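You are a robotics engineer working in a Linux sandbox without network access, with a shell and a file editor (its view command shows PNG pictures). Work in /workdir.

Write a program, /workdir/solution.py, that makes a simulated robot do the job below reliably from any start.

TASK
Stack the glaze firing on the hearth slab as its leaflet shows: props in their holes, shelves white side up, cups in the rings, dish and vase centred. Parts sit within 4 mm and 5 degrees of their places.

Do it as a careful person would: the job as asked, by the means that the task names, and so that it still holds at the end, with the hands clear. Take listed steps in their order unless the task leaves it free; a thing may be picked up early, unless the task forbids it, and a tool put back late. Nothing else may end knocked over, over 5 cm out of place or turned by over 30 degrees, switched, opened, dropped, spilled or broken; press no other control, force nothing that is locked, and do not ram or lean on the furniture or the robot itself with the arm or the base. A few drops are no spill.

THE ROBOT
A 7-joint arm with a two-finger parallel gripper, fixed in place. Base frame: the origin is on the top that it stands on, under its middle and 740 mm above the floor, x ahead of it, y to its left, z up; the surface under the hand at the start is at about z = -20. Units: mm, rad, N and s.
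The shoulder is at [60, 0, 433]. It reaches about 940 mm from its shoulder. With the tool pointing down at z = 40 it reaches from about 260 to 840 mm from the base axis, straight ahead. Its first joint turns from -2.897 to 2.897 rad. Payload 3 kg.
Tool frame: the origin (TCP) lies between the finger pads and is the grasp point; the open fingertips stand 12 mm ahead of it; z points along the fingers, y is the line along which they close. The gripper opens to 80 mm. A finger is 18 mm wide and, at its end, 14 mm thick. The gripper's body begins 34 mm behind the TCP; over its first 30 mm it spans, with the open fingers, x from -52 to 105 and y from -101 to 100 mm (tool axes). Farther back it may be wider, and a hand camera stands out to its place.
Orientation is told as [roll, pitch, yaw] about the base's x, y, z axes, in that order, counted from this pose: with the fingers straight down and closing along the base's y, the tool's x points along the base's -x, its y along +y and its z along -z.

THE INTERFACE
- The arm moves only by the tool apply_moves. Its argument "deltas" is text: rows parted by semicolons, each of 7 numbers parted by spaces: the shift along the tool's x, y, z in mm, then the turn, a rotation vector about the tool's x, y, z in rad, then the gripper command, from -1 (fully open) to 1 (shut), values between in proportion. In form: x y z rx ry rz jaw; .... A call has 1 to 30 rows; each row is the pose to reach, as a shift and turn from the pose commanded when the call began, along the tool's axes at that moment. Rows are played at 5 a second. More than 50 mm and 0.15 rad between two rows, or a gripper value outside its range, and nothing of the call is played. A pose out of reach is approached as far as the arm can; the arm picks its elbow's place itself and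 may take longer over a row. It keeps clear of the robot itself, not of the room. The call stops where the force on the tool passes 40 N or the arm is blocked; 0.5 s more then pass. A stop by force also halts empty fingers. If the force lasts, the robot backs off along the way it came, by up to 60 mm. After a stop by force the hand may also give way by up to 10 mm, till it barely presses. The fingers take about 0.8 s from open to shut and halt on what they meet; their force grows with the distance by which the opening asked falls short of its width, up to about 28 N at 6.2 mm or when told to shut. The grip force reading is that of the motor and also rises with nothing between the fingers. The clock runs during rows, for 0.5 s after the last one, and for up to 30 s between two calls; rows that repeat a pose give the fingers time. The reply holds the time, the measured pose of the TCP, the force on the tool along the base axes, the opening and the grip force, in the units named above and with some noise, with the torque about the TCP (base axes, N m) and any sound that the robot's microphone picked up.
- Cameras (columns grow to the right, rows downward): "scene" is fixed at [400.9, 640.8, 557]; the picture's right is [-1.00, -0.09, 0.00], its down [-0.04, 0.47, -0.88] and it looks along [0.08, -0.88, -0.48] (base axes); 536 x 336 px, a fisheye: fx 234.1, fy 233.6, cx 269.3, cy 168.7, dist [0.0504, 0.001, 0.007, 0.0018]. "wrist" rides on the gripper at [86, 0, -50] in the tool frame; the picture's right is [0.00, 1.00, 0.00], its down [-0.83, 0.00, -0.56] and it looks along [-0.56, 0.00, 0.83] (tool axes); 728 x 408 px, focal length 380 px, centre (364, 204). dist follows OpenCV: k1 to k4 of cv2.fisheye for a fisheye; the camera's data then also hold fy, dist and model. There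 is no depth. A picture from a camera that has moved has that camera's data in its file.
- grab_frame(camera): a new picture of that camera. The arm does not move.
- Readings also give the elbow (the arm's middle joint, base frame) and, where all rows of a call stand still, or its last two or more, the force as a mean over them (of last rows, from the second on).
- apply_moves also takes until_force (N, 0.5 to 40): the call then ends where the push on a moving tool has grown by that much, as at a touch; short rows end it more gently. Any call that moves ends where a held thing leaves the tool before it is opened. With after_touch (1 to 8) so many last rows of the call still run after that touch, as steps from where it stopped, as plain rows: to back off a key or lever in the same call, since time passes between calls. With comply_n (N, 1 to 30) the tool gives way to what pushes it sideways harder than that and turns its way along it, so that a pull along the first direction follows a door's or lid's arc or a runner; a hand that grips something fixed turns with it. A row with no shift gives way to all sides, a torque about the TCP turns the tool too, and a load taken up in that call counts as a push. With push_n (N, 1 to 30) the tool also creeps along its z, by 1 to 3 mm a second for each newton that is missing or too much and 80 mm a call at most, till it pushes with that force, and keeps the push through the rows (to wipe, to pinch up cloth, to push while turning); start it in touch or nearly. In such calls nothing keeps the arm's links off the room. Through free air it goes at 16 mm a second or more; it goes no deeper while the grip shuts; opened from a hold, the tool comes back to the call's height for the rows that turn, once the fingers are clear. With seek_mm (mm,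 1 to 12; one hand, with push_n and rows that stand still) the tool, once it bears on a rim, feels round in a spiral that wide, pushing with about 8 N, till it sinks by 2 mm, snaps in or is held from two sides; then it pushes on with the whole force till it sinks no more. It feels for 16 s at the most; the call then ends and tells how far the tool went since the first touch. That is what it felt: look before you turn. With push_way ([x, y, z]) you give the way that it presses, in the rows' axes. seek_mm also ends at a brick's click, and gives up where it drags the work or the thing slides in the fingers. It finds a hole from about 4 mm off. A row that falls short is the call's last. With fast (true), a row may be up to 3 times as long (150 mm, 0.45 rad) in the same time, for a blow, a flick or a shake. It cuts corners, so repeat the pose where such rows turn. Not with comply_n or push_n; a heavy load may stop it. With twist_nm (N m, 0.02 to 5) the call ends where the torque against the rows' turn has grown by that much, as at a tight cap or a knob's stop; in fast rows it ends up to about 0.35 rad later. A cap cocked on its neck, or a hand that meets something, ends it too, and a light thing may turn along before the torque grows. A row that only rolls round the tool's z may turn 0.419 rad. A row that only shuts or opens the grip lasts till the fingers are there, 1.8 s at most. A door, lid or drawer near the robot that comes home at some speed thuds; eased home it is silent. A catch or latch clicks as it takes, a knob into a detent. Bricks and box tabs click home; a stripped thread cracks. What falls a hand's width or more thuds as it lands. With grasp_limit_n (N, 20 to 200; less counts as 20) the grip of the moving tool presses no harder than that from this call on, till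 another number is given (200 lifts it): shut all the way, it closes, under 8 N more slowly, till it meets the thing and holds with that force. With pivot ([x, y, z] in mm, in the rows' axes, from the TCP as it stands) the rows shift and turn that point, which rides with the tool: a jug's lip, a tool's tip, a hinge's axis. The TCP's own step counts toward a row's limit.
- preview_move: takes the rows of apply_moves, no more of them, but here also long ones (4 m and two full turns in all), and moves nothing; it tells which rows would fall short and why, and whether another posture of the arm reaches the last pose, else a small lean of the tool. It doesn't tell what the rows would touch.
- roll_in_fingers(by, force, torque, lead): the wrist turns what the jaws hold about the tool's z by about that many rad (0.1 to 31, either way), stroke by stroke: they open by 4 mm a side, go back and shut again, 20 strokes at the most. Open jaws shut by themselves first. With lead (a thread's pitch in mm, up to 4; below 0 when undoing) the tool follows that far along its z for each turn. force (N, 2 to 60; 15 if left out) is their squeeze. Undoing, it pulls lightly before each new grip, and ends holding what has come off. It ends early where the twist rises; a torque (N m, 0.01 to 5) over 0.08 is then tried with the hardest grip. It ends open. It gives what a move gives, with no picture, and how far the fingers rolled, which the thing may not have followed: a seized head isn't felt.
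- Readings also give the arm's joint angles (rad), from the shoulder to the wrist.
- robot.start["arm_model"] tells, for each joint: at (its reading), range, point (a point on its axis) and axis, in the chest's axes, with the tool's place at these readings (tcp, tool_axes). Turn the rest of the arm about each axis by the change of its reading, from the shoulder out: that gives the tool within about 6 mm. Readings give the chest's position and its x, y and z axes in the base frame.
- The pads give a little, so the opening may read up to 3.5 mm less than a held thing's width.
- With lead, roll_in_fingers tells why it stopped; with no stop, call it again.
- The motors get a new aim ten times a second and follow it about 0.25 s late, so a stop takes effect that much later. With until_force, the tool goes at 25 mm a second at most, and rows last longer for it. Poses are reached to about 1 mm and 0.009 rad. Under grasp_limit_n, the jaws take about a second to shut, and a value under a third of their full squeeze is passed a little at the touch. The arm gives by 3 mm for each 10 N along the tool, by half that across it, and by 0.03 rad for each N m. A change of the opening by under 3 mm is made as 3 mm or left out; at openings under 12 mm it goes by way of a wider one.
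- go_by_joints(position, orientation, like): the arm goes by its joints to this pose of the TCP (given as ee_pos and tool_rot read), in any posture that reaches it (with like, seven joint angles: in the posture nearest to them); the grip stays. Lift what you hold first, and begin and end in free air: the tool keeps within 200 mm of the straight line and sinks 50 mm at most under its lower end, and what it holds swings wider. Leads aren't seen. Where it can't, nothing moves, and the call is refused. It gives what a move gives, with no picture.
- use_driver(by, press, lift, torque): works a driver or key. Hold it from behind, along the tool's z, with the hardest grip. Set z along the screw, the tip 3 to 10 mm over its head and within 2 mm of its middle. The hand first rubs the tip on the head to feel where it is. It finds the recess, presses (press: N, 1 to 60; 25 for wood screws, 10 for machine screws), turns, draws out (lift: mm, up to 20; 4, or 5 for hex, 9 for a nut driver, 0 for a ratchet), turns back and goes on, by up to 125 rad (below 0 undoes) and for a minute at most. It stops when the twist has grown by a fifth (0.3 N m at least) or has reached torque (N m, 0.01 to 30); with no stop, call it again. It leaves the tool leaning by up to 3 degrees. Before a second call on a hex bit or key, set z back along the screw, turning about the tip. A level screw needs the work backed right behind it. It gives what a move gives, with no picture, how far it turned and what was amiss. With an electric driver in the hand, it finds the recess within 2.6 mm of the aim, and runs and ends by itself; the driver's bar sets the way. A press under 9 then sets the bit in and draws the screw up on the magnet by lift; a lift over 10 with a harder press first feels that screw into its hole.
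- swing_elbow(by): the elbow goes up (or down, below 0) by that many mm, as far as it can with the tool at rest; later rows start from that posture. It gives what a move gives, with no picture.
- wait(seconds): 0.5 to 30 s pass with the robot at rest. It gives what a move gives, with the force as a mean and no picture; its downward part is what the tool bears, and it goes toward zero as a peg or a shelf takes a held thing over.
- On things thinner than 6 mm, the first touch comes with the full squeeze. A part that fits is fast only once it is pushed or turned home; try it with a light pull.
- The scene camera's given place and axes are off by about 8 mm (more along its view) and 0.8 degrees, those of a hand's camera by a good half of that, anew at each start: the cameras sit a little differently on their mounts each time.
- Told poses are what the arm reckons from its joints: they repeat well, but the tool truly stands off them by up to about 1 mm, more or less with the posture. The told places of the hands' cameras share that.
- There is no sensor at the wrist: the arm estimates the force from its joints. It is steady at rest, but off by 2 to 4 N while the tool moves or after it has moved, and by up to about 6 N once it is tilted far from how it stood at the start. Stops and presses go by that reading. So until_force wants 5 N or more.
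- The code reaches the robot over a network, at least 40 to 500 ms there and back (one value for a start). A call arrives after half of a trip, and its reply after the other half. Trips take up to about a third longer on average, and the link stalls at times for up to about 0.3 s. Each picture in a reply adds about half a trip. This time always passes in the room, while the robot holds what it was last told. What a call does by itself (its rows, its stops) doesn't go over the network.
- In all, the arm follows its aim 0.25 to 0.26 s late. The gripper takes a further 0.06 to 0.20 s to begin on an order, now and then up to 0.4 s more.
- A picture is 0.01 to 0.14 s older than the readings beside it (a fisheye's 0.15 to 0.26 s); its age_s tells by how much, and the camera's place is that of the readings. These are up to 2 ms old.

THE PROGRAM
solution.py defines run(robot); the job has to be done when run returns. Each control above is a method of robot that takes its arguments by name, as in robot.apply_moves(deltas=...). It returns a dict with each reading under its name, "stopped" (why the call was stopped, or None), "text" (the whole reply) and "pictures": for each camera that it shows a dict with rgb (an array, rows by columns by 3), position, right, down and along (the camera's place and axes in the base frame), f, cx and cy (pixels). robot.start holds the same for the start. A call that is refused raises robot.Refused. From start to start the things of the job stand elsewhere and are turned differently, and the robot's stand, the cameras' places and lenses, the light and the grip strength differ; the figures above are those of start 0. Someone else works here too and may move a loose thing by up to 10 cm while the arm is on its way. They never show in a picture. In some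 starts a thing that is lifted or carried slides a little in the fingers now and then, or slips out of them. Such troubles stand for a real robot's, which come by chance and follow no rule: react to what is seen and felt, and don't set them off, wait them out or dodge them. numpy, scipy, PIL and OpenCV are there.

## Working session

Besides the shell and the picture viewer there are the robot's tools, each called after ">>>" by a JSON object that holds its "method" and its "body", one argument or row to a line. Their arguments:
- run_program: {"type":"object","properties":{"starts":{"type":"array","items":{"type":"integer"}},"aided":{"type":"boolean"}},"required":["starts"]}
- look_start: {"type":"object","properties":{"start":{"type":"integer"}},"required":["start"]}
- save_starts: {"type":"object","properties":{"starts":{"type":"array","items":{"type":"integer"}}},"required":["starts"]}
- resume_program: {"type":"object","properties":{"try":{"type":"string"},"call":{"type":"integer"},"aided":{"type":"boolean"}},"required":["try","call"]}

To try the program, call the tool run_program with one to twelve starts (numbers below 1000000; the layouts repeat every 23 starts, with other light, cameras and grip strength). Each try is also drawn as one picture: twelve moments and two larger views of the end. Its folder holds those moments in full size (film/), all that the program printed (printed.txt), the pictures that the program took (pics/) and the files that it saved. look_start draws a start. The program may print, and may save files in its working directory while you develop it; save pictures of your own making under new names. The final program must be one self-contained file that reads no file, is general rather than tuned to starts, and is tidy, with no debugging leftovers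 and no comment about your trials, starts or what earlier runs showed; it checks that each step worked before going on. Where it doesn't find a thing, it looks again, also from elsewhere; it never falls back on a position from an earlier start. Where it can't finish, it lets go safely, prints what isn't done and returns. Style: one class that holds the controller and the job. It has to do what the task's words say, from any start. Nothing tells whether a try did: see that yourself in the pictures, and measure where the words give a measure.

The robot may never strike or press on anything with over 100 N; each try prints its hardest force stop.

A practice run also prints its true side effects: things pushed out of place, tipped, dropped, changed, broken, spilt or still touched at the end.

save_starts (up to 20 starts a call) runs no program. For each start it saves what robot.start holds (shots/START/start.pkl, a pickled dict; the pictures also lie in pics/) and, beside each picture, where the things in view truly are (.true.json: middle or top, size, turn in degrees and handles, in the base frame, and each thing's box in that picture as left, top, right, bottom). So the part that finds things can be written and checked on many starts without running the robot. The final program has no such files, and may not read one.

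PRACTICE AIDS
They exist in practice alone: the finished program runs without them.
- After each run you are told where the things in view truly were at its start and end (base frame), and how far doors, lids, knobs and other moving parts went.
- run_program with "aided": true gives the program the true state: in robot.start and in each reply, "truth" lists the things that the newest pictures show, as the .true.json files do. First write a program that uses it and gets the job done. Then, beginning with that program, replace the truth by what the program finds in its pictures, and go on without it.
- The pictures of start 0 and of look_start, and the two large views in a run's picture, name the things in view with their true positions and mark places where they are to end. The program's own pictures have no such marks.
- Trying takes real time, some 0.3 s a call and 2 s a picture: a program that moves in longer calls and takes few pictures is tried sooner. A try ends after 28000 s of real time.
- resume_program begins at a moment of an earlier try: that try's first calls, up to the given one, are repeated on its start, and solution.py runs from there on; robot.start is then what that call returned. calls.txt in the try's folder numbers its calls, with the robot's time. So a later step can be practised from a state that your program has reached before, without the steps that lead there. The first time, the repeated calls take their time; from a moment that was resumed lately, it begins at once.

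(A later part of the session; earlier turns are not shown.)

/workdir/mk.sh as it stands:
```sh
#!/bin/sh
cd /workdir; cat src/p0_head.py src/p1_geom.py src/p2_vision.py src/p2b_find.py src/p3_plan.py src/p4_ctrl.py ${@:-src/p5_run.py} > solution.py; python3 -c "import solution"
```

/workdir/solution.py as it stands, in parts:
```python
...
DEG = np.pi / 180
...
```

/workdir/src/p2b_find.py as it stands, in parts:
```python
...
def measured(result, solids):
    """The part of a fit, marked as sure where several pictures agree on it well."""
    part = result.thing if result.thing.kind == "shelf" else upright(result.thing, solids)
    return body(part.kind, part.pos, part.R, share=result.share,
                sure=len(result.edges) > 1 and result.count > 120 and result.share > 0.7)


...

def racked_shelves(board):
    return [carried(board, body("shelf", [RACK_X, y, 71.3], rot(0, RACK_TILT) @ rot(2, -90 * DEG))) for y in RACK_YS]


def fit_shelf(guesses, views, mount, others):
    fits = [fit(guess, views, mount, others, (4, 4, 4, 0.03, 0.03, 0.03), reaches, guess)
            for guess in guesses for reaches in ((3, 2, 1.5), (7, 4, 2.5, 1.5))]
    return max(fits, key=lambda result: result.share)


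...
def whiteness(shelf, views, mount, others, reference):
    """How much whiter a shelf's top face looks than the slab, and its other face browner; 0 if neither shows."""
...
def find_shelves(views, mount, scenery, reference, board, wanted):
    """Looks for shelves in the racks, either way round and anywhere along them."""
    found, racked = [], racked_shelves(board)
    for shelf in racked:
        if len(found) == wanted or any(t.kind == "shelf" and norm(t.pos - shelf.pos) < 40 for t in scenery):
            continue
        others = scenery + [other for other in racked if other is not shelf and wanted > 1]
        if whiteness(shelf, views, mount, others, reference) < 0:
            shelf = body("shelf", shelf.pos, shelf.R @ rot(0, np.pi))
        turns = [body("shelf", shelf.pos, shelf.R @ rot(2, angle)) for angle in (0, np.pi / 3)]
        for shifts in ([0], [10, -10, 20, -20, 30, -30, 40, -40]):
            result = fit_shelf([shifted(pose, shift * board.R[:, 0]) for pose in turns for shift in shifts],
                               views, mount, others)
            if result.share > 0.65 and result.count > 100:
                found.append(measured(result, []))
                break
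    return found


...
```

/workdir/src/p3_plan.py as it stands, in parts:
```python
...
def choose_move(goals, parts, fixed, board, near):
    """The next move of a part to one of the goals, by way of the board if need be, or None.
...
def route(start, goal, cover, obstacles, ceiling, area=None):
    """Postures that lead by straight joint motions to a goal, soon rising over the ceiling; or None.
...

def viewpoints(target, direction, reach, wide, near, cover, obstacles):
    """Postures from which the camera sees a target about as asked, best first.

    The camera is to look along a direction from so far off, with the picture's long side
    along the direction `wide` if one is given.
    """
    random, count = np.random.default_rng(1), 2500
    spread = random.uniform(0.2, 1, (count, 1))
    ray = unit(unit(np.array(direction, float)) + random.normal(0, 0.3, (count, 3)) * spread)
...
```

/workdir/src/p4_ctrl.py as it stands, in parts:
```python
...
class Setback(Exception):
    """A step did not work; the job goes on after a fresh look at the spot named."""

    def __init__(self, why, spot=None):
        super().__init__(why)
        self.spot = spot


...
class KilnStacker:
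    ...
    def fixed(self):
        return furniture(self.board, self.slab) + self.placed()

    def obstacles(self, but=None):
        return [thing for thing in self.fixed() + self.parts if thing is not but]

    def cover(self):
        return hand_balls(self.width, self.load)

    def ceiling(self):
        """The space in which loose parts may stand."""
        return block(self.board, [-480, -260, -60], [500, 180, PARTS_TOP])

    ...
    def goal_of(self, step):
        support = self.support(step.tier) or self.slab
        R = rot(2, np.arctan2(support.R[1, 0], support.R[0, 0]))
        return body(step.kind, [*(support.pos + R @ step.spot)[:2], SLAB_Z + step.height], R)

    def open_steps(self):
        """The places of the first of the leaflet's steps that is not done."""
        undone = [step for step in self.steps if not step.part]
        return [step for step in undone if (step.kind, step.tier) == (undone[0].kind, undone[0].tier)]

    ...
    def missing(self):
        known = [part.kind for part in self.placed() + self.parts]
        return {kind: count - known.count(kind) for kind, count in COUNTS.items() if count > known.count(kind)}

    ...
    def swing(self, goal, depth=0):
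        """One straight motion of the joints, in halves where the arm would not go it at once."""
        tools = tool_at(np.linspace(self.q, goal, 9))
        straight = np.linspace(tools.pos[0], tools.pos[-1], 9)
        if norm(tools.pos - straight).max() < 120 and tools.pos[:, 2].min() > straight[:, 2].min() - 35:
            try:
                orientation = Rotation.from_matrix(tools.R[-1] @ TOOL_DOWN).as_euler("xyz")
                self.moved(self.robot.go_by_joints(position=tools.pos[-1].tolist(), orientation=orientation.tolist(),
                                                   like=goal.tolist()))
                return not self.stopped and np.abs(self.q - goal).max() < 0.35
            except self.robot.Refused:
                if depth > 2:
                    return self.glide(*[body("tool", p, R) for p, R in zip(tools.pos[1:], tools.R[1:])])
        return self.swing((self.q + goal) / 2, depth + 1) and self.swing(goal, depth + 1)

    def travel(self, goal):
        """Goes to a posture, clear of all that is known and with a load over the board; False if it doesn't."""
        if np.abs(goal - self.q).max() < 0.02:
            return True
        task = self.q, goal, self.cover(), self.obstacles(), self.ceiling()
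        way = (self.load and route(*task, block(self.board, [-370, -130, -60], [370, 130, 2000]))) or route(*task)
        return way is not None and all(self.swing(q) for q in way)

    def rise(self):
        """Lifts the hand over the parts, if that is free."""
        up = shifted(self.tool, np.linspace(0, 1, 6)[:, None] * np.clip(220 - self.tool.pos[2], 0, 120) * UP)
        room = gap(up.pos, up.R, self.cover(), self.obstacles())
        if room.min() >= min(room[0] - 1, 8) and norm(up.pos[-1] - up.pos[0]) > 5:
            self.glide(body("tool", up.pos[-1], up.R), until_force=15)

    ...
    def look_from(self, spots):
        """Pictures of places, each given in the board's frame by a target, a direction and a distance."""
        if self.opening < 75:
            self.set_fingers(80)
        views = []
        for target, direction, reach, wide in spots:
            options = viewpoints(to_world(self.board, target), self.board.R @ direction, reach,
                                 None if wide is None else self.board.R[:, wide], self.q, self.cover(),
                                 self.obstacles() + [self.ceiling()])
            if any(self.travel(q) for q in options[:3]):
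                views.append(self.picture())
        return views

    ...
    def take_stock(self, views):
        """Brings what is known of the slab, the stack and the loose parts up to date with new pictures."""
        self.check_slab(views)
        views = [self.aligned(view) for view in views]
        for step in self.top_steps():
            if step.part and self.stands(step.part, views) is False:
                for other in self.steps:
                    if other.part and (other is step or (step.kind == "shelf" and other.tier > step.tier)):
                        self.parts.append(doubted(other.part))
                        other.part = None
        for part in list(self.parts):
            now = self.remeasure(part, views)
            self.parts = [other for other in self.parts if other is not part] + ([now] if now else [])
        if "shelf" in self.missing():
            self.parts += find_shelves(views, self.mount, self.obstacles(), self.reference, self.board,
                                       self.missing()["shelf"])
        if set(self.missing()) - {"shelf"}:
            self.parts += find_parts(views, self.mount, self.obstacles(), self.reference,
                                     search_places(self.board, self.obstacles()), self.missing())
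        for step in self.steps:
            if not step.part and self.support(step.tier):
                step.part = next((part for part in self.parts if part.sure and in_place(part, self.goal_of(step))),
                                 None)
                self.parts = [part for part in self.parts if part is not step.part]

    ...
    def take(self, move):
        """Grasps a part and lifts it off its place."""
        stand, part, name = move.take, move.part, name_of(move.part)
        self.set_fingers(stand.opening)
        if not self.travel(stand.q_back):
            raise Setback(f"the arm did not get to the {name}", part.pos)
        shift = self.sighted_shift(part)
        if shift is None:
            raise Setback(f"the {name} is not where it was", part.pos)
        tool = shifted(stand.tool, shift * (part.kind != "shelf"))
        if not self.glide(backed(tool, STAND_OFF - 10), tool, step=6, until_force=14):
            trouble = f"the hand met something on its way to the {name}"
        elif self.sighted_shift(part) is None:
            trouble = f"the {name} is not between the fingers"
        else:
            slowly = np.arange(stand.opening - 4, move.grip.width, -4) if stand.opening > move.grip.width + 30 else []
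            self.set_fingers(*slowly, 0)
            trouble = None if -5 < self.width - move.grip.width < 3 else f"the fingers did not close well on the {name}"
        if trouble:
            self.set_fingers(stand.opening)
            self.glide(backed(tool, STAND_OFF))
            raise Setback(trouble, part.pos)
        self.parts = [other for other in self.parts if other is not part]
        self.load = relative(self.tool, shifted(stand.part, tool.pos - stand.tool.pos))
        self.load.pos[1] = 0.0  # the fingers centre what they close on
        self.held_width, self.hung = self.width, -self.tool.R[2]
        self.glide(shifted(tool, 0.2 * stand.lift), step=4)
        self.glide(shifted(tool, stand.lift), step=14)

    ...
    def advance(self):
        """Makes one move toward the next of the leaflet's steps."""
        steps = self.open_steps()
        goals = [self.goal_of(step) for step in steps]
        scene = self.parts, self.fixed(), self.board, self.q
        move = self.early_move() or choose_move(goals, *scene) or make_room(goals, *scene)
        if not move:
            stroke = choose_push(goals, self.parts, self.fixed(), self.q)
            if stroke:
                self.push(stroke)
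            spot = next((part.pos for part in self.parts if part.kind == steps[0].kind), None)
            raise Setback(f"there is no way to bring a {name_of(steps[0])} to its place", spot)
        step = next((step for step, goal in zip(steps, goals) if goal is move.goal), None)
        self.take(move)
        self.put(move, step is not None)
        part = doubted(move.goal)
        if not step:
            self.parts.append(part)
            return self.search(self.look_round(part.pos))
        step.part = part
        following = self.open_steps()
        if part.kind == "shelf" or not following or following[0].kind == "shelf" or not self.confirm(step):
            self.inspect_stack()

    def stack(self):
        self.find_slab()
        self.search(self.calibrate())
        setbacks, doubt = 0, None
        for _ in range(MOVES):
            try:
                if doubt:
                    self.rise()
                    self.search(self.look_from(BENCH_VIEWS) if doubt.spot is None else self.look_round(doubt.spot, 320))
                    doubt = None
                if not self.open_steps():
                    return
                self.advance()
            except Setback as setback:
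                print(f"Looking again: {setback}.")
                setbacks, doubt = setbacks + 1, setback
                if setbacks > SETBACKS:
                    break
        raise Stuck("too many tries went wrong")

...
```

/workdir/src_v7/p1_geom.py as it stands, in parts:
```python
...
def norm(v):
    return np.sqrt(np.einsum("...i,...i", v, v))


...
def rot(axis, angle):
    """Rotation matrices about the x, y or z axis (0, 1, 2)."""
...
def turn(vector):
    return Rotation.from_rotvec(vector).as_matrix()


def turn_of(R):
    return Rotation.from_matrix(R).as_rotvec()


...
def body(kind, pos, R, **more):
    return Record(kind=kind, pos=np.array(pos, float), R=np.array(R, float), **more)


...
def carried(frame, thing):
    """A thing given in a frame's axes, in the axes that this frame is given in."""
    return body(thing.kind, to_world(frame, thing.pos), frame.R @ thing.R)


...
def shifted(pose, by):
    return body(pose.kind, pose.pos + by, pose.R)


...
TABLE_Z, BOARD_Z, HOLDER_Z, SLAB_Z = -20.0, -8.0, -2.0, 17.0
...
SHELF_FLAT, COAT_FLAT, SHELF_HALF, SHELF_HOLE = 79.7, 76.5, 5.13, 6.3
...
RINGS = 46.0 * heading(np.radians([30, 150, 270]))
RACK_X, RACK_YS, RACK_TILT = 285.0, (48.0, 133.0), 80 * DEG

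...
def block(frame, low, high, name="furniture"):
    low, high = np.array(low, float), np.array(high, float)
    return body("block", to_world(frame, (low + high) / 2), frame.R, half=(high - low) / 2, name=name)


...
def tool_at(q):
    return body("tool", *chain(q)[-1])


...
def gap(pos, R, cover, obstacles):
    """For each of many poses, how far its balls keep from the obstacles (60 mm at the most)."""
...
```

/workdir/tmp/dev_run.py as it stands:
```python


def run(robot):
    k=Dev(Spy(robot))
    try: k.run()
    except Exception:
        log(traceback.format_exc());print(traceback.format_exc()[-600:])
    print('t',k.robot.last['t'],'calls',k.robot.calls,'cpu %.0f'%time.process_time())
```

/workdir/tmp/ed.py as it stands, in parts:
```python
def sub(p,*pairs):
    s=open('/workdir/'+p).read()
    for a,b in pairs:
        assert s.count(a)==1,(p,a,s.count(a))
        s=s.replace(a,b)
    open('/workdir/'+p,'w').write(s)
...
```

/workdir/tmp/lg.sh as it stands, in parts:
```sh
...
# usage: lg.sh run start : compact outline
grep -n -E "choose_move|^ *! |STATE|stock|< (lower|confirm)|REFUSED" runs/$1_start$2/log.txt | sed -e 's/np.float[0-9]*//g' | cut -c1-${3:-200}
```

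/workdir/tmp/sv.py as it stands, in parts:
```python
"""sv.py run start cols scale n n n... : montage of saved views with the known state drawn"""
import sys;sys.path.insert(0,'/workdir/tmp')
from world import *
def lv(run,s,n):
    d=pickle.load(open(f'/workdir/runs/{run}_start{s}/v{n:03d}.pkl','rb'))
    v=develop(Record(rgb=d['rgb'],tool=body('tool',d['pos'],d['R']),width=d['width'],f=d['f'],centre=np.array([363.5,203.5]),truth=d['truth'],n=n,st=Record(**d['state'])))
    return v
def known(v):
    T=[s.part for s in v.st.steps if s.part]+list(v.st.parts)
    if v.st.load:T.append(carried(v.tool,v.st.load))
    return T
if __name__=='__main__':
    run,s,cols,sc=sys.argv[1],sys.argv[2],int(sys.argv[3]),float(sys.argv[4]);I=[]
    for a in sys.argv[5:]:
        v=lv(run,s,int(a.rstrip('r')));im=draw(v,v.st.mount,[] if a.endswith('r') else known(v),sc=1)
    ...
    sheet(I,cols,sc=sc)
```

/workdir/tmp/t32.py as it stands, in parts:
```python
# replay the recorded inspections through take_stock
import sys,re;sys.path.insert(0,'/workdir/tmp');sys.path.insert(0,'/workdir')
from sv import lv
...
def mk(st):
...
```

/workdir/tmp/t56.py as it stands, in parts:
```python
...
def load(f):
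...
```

```bash
cd /workdir; grep -n -B16 -A42 "met something" runs/029_start119/log.txt | sed -e 's/np.float[0-9]*//g' | cut -c1-210 | head -90; grep -l "met something" runs/02[3-9]*/log.txt; cat runs/02[5-9]*/printed.txt | grep Looking | sort | uniq -c | sort -rn
```

```text
388-    . match tall [0.2 0.6 0. ] n79 s0.94 [ 0.2 -0.2  0. ]t0
389-< confirm True
390-STATE 188 cpu 448
391-    . choose_move move cup[717.9 174.8  12.5][0. 0. 1.] -> cup[549.4 281.   37.5][0. 0. 1.] cost 0.5 lean 0 5.2s
392-> take move cup[717.9 174.8  12.5][0. 0. 1.] -> cup[549.4 281.   37.5][0. 0. 1.] cost 0.5 lean 0
393-      #189 t386.5 moves1 [492.8 337.7 117.6] w58.1 F [ 0.7  1.4 -0.9]   
394-      #190 t388.8 joints [636.6 280.4 149. ] w58.1 F [0.8 0.5 0.6]  dq0.02 
395-      #191 t390.2 joints [717.  175.5  92.3] w58.1 F [ 0.9  0.5 -0.1]  dq0.07 
396- > sighted_shift cup[717.9 174.8  12.5][0. 0. 1.]
397-      #192 t391.5 wait [716.9 175.5  92.3] w58.1 F [0.8 0.8 0.2]   
398-      pic v46
399-    . match cup [ 0.3 -0.2  0. ] n112 s0.84 [ 0.2 -0.3  0.5]t0
400- < sighted_shift [ 0.32 -0.15  0.  ]
401-      #194 t395.6 moves13 [719.5 175.2  39.5] w58.1 F [ 1.  -1.   0.7] stopped in row 13: the force on the tool changed by as much as was asked; the commanded pose now lies on the row's line, as far along a
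402-      #195 t396.6 moves1 [718.  174.8  40.1] w58.1 F [ 0.6 -0.1  2.2]   
403-      #196 t398.1 moves3 [718.4 175.   91.7] w58.1 F [-0.4  0.6  0.4]   
404: ! take Setback('the hand met something on its way to the cup')
405-> rise
406-      #197 t404.4 moves6 [719.4 174.4 212.5] w58.1 F [ 0.2  0.6 -0.1]   
407-> look_round [717.87 174.82  12.5 ] 320
408-      #198 t405.8 moves1 [719.3 174.5 212.4] w80.2 F [ 0.2  0.7 -0.2]   
409-      #199 t408.1 joints [656.2 241.  237.1] w80.2 F [-0.3  0.4 -0.8]  dq0.04 
410-      #200 t409.3 wait [656.4 240.8 236.8] w80.2 F [-0.3  0.5 -0.8]   
411-      pic v47
412-      #202 t415.4 joints [655.6 167.2 248.4] w80.2 F [-0.2  1.9 -0.8]  dq0.01 
413-      #203 t416.7 wait [655.6 167.3 248.3] w80.2 F [-0.2  1.8 -0.9]   
414-      pic v48
415-      #205 t419.8 joints [763.2 113.  229.8] w80.2 F [ 0.2 -0.7  0.2]  dq0.02 
416-      #206 t421.1 wait [763.3 113.1 230.2] w80.2 F [ 0.2 -0.7  0.4]   
417-      pic v49
418-< look_round [v47 v48 v49]
419-> search [v47 v48 v49]
420-    . match slab [-0.1  0.2  0. ] n209 s0.99 [ 3.4  3.6 12. ]t0
421-    . match slab [-0.2  0.2  0. ] n62 s1.00 [ 3.3  3.6 12. ]t0
422-    . match slab [-0.1  0.   0. ] n63 s1.00 [ 3.5  3.5 12. ]t0
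423-    . match slab [-0.   0.4  0. ] n83 s0.96 [ 3.5  3.8 12. ]t0
424-    . match tall [ 0.4 -0.   0. ] n141 s0.94 [-0.3  0.2  0. ]t0
425-    . match tall [ 0.9 -0.2  0. ] n263 s0.93 [ 0.3 -0.4  0. ]t0
426-    . match tall [-0.2  1.1  0. ] n88 s0.92 [-0.2  0.4  0. ]t0
427-    . match cup [-0.7  1.   0. ] n122 s0.82 [-0.6  0.3  0.5]t0
428-    . match short [ 0.1  0.3 -0. ] n106 s0.88 [ 0.2  1.  -0.5]t0
429-    . match cup [ 0.4 -0.   0.1] n303 s0.95 [ 0.2 -0.2  0.6]t0
430-    . match cup [0.4 0.2 0.2] n315 s0.92 [0.1 0.5 0.7]t0
431-    . match dish [ 0.3 -0.1  0.1] n392 s0.96 [0.9 0.1 0.1]t0
432-    . match vase [0.3 0.9 0. ] n346 s0.07 ?
433-   stock slab slab[537.5 325.4  17. ][-0.  0.  1.] placed [('tall', '[-0.7  0.2  0. ]t0'), ('tall', '[-0.6 -0.2  0. ]t0'), ('tall', '[ 0.  -0.7  0. ]t0'), ('cup', '[ 0.1 -0.6  0.5]t0')] missing {}
434-      shelf[302.  493.   71.6][0.7  0.7  0.17] s0.88 True [-0.  -0.   0.6]t80
435-      shelf[241.9 432.9  71.6][0.7  0.7  0.17] s0.87 True [-0.1  0.9  0.6]t80
436-      short[561.6 479.5  18.5][0. 0. 1.] s0.90 True [-0.4  0.5 -0.5]t0
437-      short[457.6 435.1  18.5][0. 0. 1.] s0.88 True [-0.4  0.1 -0.5]t0
438-      short[669.1 404.7  18.5][0. 0. 1.] s0.87 True [ 0.1  0.7 -0.5]t0
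439-      cup[717.9 174.8  12.5][0. 0. 1.] s0.89 True [-0.1 -0.2  0.5]t0
440-      cup[807.7 233.3  12.5][0. 0. 1.] s0.89 True [-0.3  0.3  0.5]t0
441-      dish[822.7  47.2   7. ][0. 0. 1.] s0.94 True [0.7 0.2 0. ]t0
442-      vase[680.4 256.3  33. ][0. 0. 1.] s0.84 True [0.4 0.3 0. ]t0
443-STATE 207 cpu 459
444-    . choose_move move cup[717.9 174.8  12.5][0. 0. 1.] -> cup[549.4 281.   37.5][0. 0. 1.] cost 0.7 lean 0 9.0s
445-> take move cup[717.9 174.8  12.5][0. 0. 1.] -> cup[549.4 281.   37.5][0. 0. 1.] cost 0.7 lean 0
446-      #208 t435.3 moves1 [763.3 113.1 230.1] w58.1 F [ 0.2 -0.8  0.3]   
runs/029_start119/log.txt
     18 Looking again: there is no way to bring a short prop to its place.
      7 Looking again: the arm did not get to the short prop.
      3 Looking again: there is no way to bring a shelf to its place.
      3 Looking again: the short prop slipped out of the fingers.
      3 Looking again: the cup is not where it was.
      2 Looking again: the tall prop slipped out of the fingers.
      2 Looking again: the short prop is not where it was.
      2 Looking again: the cup is not between the fingers.
      1 Looking again: the short prop had to be pushed out.
      1 Looking again: the shelf is not where it was.
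      1 Looking again: the hand met something on its way to the cup.
      1 Looking again: the cup slipped out of the fingers.
```

```bash
cd /workdir; cp -r src src_v8; cat tmp/ed.py; cat > tmp/e1.py <<'E'
import sys;sys.path.insert(0,'/workdir/tmp')
from ed import sub
sub('src/p4_ctrl.py',
('''        """One straight motion of the joints, in halves where the arm would not go it at once."""
        tools = tool_at(np.linspace(self.q, goal, 9))
        straight = np.linspace(tools.pos[0], tools.pos[-1], 9)
        if norm(tools.pos - straight).max() < 120 and tools.pos[:, 2].min() > straight[:, 2].min() - 35:
''','''        """One straight motion of the joints, in pieces so short that the arm cannot stray far from it."""
        tools = tool_at(np.linspace(self.q, goal, 9))
        if depth > 3 or bulge(tools, self.cover()) < (20 if self.load else 30):
'''),
('''        task = self.q, goal, self.cover(), self.obstacles(), self.ceiling()
        way = (self.load and route(*task, block(self.board, [-370, -130, -60], [370, 130, 2000]))) or route(*task)
''','''        task = self.q, goal, self.cover(), self.hazards(), self.ceiling()
        rolls = self.load and self.load.kind != "shelf"
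        way = (rolls and route(*task, block(self.board, [-370, -130, -60], [370, 130, 2000]))) or route(*task)
'''),
('''        """Goes to a posture, clear of all that is known and with a load over the board; False if it doesn't."""
''','''        """Goes to a posture, clear of all things and with a round load over the board; False if it doesn't."""
'''),
('''    def cover(self):
''','''    def hazards(self):
        """What the arm keeps clear of: all that is known, and the racks' room while a shelf is unaccounted for."""
        lost = "shelf" in self.missing() and not self.load
        return self.obstacles() + [shelf for tilt in RACK_TILTS for shelf in racked_shelves(self.board, tilt) if lost]

    def cover(self):
'''),
('''        room = gap(up.pos, up.R, self.cover(), self.obstacles())
''','''        room = gap(up.pos, up.R, self.cover(), self.hazards())
'''),
('''                                 self.obstacles() + [self.ceiling()])
''','''                                 self.hazards() + [self.ceiling()])
'''),
('''            raise Setback(f"the arm did not get to the {name}", part.pos)
''','''            raise Setback(f"the arm did not get to the {name}", None if self.stopped else part.pos)
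'''),
('''        steps = self.open_steps()
        goals =''','''        if "shelf" in self.missing():
            raise Setback("a shelf is not to be seen")
        steps = self.open_steps()
        goals ='''),
('''                setbacks, doubt = setbacks + 1, setback
''','''                setbacks, doubt = setbacks + (4 if setback.spot is None else 1), setback
'''),
('''the job goes on after a fresh look at the spot named."""''','''the job goes on after a fresh look at the spot named, or else at the whole bench."""'''),
)
sub('src/p1_geom.py',
('RACK_X, RACK_YS, RACK_TILT = 285.0, (48.0, 133.0), 80 * DEG','RACK_X, RACK_YS, RACK_TILTS = 285.0, (48.0, 133.0), np.radians([80, 90, 100])'))
sub('src/p2b_find.py',
('''def racked_shelves(board):
    return [carried(board, body("shelf", [RACK_X, y, 71.3], rot(0, RACK_TILT) @ rot(2, -90 * DEG))) for y in RACK_YS]
''','''def racked_shelves(board, tilt=RACK_TILTS[0]):
    """The shelves as they stand in the racks, leaning about their feet."""
    R = rot(0, tilt) @ rot(2, -90 * DEG)
    return [carried(board, body("shelf", [RACK_X, y - 13.8, BOARD_Z + 0.7] - SHELF_FLAT * R[:, 0], R)) for y in RACK_YS]
'''),
('''    """Looks for shelves in the racks, either way round and anywhere along them."""
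    found, racked = [], racked_shelves(board)
    for shelf in racked:
        if len(found) == wanted or any(t.kind == "shelf" and norm(t.pos - shelf.pos) < 40 for t in scenery):
            continue
        others = scenery + [other for other in racked if other is not shelf and wanted > 1]
        if whiteness(shelf, views, mount, others, reference) < 0:
            shelf = body("shelf", shelf.pos, shelf.R @ rot(0, np.pi))
        turns = [body("shelf", shelf.pos, shelf.R @ rot(2, angle)) for angle in (0, np.pi / 3)]
        for shifts in ([0], [10, -10, 20, -20, 30, -30, 40, -40]):
            result = fit_shelf([shifted(pose, shift * board.R[:, 0]) for pose in turns for shift in shifts],
                               views, mount, others)
            if result.share > 0.65 and result.count > 100:
                found.append(measured(result, []))
                break
    return found
''','''    """Looks for shelves in the racks: either way round, at any lean and anywhere along them."""
    found, racked = [], racked_shelves(board)
    for rack, usual in enumerate(racked):
        if len(found) == wanted or any(t.kind == "shelf" and norm(t.pos - usual.pos) < 40 for t in scenery):
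            continue
        others = scenery + [other for other in racked if other is not usual and wanted > 1]
        face = rot(0, np.pi * (whiteness(usual, views, mount, others, reference) < 0))
        for shifts, tilt in itertools.product(([0], [10, -10, 20, -20, 30, -30, 40, -40]), RACK_TILTS):
            shelf = racked_shelves(board, tilt)[rack]
            result = fit_shelf([body("shelf", shelf.pos + shift * board.R[:, 0], shelf.R @ face @ rot(2, angle))
                                for angle in (0, np.pi / 3) for shift in shifts], views, mount, others)
            if result.share > 0.65 and result.count > 100:
                found.append(measured(result, []))
                break
    return found
'''))
sub('src/p3_plan.py',
('''def viewpoints(''','''def bulge(tools, cover):
    """How far a run of the tool's poses takes its balls off the direct way, or three times how far it dips."""
    shares = np.linspace(0, 1, len(tools.pos))[:, None]
    direct = tools.R[0] @ turn(shares * turn_of(tools.R[0].T @ tools.R[-1]))
    aside = tools.pos - np.linspace(tools.pos[0], tools.pos[-1], len(shares))
    off = norm(aside[:, None] + cover[:, :3] @ np.swapaxes(tools.R - direct, 1, 2))
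    return max(off.max(), 3 * (tools.pos[[0, -1], 2].min() - tools.pos[:, 2].min()))


def viewpoints('''))
E
python3 tmp/e1.py; ./mk.sh; awk 'length>120' solution.py; export OMP_NUM_THREADS=1; cat > tmp/t95.py <<'E'
import sys;sys.path.insert(0,'/workdir/tmp')
from t32 import *
b=body('b',np.zeros(3),np.eye(3))
for t in RACK_TILTS: print([ (s.pos,s.R[:,2]) for s in racked_shelves(b,t)])
for run,s,ns in (('029',118,[56,57,58]),('029',118,[59,60,61]),('029',126,[62,63,64]),('029',126,[65,66,67])):
    V=[lv(run,s,n) for n in ns];k=mk(V[-1].st);t=time.time();k.take_stock(V)
    print(s,ns,k.missing(),[(p.pos,p.R[:,2],p.sure,getattr(p,'share',0)) for p in k.parts if p.kind=='shelf'],[(x['centre'],x['tilt']) for x in V[0].truth if x['name']=='kiln shelf'][0],'%.0fs'%(time.time()-t))
E
python3 tmp/t95.py
```

```text
def sub(p,*pairs):
    s=open('/workdir/'+p).read()
    for a,b in pairs:
        assert s.count(a)==1,(p,a,s.count(a))
        s=s.replace(a,b)
    open('/workdir/'+p,'w').write(s)
def between(p,a,b,new):
    s=open('/workdir/'+p).read();i=s.index(a);j=s.index(b,i)
    open('/workdir/'+p,'w').write(s[:i]+new+s[j:])
[(array([285.  ,  48.04,  71.19]), array([ 0.  , -0.98,  0.17])), (array([285.  , 133.04,  71.19]), array([ 0.  , -0.98,  0.17]))]
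[(array([285. ,  34.2,  72.4]), array([ 0., -1.,  0.])), (array([285. , 119.2,  72.4]), array([ 0., -1.,  0.]))]
[(array([285.  ,  20.36,  71.19]), array([ 0.  , -0.98, -0.17])), (array([285.  , 105.36,  71.19]), array([ 0.  , -0.98, -0.17]))]
118 [56, 57, 58] {} [(array([302.  , 492.73,  71.64]), array([0.7 , 0.7 , 0.17]), False, 0)] ([310.0, 501.0, 72.0], 90) 1s
118 [59, 60, 61] {} [(array([310.84, 501.59,  71.68]), array([0.71, 0.71, 0.  ]), np.True_, np.float32(0.94741327))] ([310.0, 501.0, 72.0], 90) 6s
126 [62, 63, 64] {} [(array([301.16, 562.52,  71.53]), array([0.7 , 0.7 , 0.17]), np.True_, np.float32(0.91375786))] ([311.0, 572.0, 72.0], 90) 1s
126 [65, 66, 67] {} [(array([301.16, 562.52,  71.53]), array([0.7 , 0.7 , 0.17]), np.True_, np.float32(0.91375786))] ([311.0, 572.0, 72.0], 90) 4s
```

```bash
cd /workdir; export OMP_NUM_THREADS=1; grep -n -E "look_round \[v|take move shelf|missing \{'" runs/029_start126/log.txt | cut -c1-100 | sed -n 1,20p; cat > tmp/t96.py <<'E'
import sys;sys.path.insert(0,'/workdir/tmp')
from t32 import *
def pieces(a,b,cover,tol,depth=0):
    if depth>3 or bulge(tool_at(np.linspace(a,b,9)),cover)<tol: return 1
    m=(a+b)/2;return pieces(a,m,cover,tol,depth+1)+pieces(m,b,cover,tol,depth+1)
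for s in (127,131):
    prev=None;N={20:0,30:0,45:0};legs=0
    for n in range(1,200):
        try: v=lv('029',s,n)
        except FileNotFoundError: break
        k=mk(v.st)
        if prev is not None and norm(prev.tool.pos-k.tool.pos)>100:
            way=route(prev.q,k.q,k.cover(),k.obstacles(),k.ceiling()) or [k.q];W=[prev.q,*way];legs+=len(way)
            for t in N: N[t]+=sum(pieces(a,b,k.cover(),t) for a,b in zip(W,W[1:]))
        prev=k
    print(s,legs,N)
E
python3 tmp/t96.py; grep -c " joints " runs/029_start127/log.txt
```

```text
301:< look_round [v38 v39 v40]
514: < look_round [v55 v56 v57]
539:> take move shelf[241.2 502.3  71.8][0.7  0.7  0.16] -> shelf[536.7 395.2  92. ][0. 0. 1.] cost 
601: < look_round [v62 v63 v64]
840: < look_round [v84 v85 v86]
857:> take move shelf[301.2 562.5  71.5][0.7  0.7  0.17] -> shelf[536.7 395.2 147. ][0. 0. 1.] cost 
878:< look_round [v88 v89 v90]
887:   stock slab slab[536.7 395.2  17. ][0. 0. 1.] placed [('tall', '[-0.5 -1.1  0. ]t0'), ('tall',
951:   stock slab slab[536.7 395.2  17. ][0. 0. 1.] placed [('tall', '[-0.5 -1.1  0. ]t0'), ('tall',
996:   stock slab slab[536.7 395.2  17. ][0. 0. 1.] placed [('tall', '[-0.5 -1.1  0. ]t0'), ('tall',
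1066:   stock slab slab[536.7 395.2  17. ][0. 0. 1.] placed [('tall', '[-0.5 -1.1  0. ]t0'), ('tall'
1111:   stock slab slab[536.7 395.2  17. ][0. 0. 1.] placed [('tall', '[-0.5 -1.1  0. ]t0'), ('tall'
1176:   stock slab slab[536.7 395.2  17. ][0. 0. 1.] placed [('tall', '[-0.5 -1.1  0. ]t0'), ('tall'
1247:   stock slab slab[536.7 395.2  17. ][0. 0. 1.] placed [('tall', '[-0.5 -1.1  0. ]t0'), ('tall'
1292:   stock slab slab[536.7 395.2  17. ][0. 0. 1.] placed [('tall', '[-0.5 -1.1  0. ]t0'), ('tall'
1357:   stock slab slab[536.7 395.2  17. ][0. 0. 1.] placed [('tall', '[-0.5 -1.1  0. ]t0'), ('tall'
1428:   stock slab slab[536.7 395.2  17. ][0. 0. 1.] placed [('tall', '[-0.5 -1.1  0. ]t0'), ('tall'
1473:   stock slab slab[536.7 395.2  17. ][0. 0. 1.] placed [('tall', '[-0.5 -1.1  0. ]t0'), ('tall'
1538:   stock slab slab[536.7 395.2  17. ][0. 0. 1.] placed [('tall', '[-0.5 -1.1  0. ]t0'), ('tall'
127 111 {20: 174, 30: 148, 45: 134}
131 97 {20: 127, 30: 110, 45: 106}
120
```

```bash
cd /workdir; export OMP_NUM_THREADS=1; sed -i "s/(('029',118,\[56,57,58\]),('029',118,\[59,60,61\]),('029',126,\[62,63,64\]),('029',126,\[65,66,67\]))/(('029',126,[88,89,90]),)/" tmp/t95.py; cat >> tmp/t95.py <<'E'
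    k.note=lambda r:None
    goal=k.goal_of(k.open_steps()[0]);m=choose_move([goal],k.parts,k.fixed(),k.board,k.q);print(m.cost,m.take.tool.pos,m.take.lift)
# the ordinary first survey still finds both shelves
for s in (127,130,133):
    V=[lv('029',s,n) for n in range(5,19)];k=mk(lv('029',s,19).st);k.parts=[];t=time.time()
    F=find_shelves(V,k.mount,k.obstacles(),k.reference,k.board,2);print(s,[(p.pos,p.R[:,2],'%.2f'%p.share) for p in F],[x['centre'] for x in V[0].truth if x['name']=='kiln shelf'],'%.0fs'%(time.time()-t))
E
python3 tmp/t95.py; ./mk.sh tmp/dev_lib.py tmp/dev_run.py; rm -f log.txt
```

```text
[(array([285.  ,  48.04,  71.19]), array([ 0.  , -0.98,  0.17])), (array([285.  , 133.04,  71.19]), array([ 0.  , -0.98,  0.17]))]
[(array([285. ,  34.2,  72.4]), array([ 0., -1.,  0.])), (array([285. , 119.2,  72.4]), array([ 0., -1.,  0.]))]
[(array([285.  ,  20.36,  71.19]), array([ 0.  , -0.98, -0.17])), (array([285.  , 105.36,  71.19]), array([ 0.  , -0.98, -0.17]))]
126 [88, 89, 90] {} [(array([310.39, 571.73,  71.69]), array([ 0.7 ,  0.71, -0.  ]), np.True_, np.float32(0.9889807))] ([311.0, 572.0, 72.0], 90) 5s
2.1561706800068223 [310.55 571.81 129.39] [ 0.15  0.15 70.  ]
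127 [(array([301.93, 421.9 ,  71.48]), array([0.7 , 0.7 , 0.17]), '0.91'), (array([241.75, 361.76,  71.5 ]), array([0.7 , 0.7 , 0.17]), '0.88')] [[302.0, 422.0, 71.0], [242.0, 362.0, 71.0]] 3s
130 [(array([302.46, 421.4 ,  71.37]), array([0.7 , 0.7 , 0.17]), '0.90'), (array([242.19, 361.26,  71.18]), array([0.7 , 0.7 , 0.17]), '0.91')] [[302.0, 422.0, 71.0], [242.0, 362.0, 71.0]] 3s
133 [(array([301.94, 422.33,  71.48]), array([0.7 , 0.7 , 0.17]), '0.93'), (array([241.77, 362.16,  71.35]), array([0.7 , 0.7 , 0.17]), '0.92')] [[302.0, 422.0, 71.0], [242.0, 362.0, 71.0]] 3s
```

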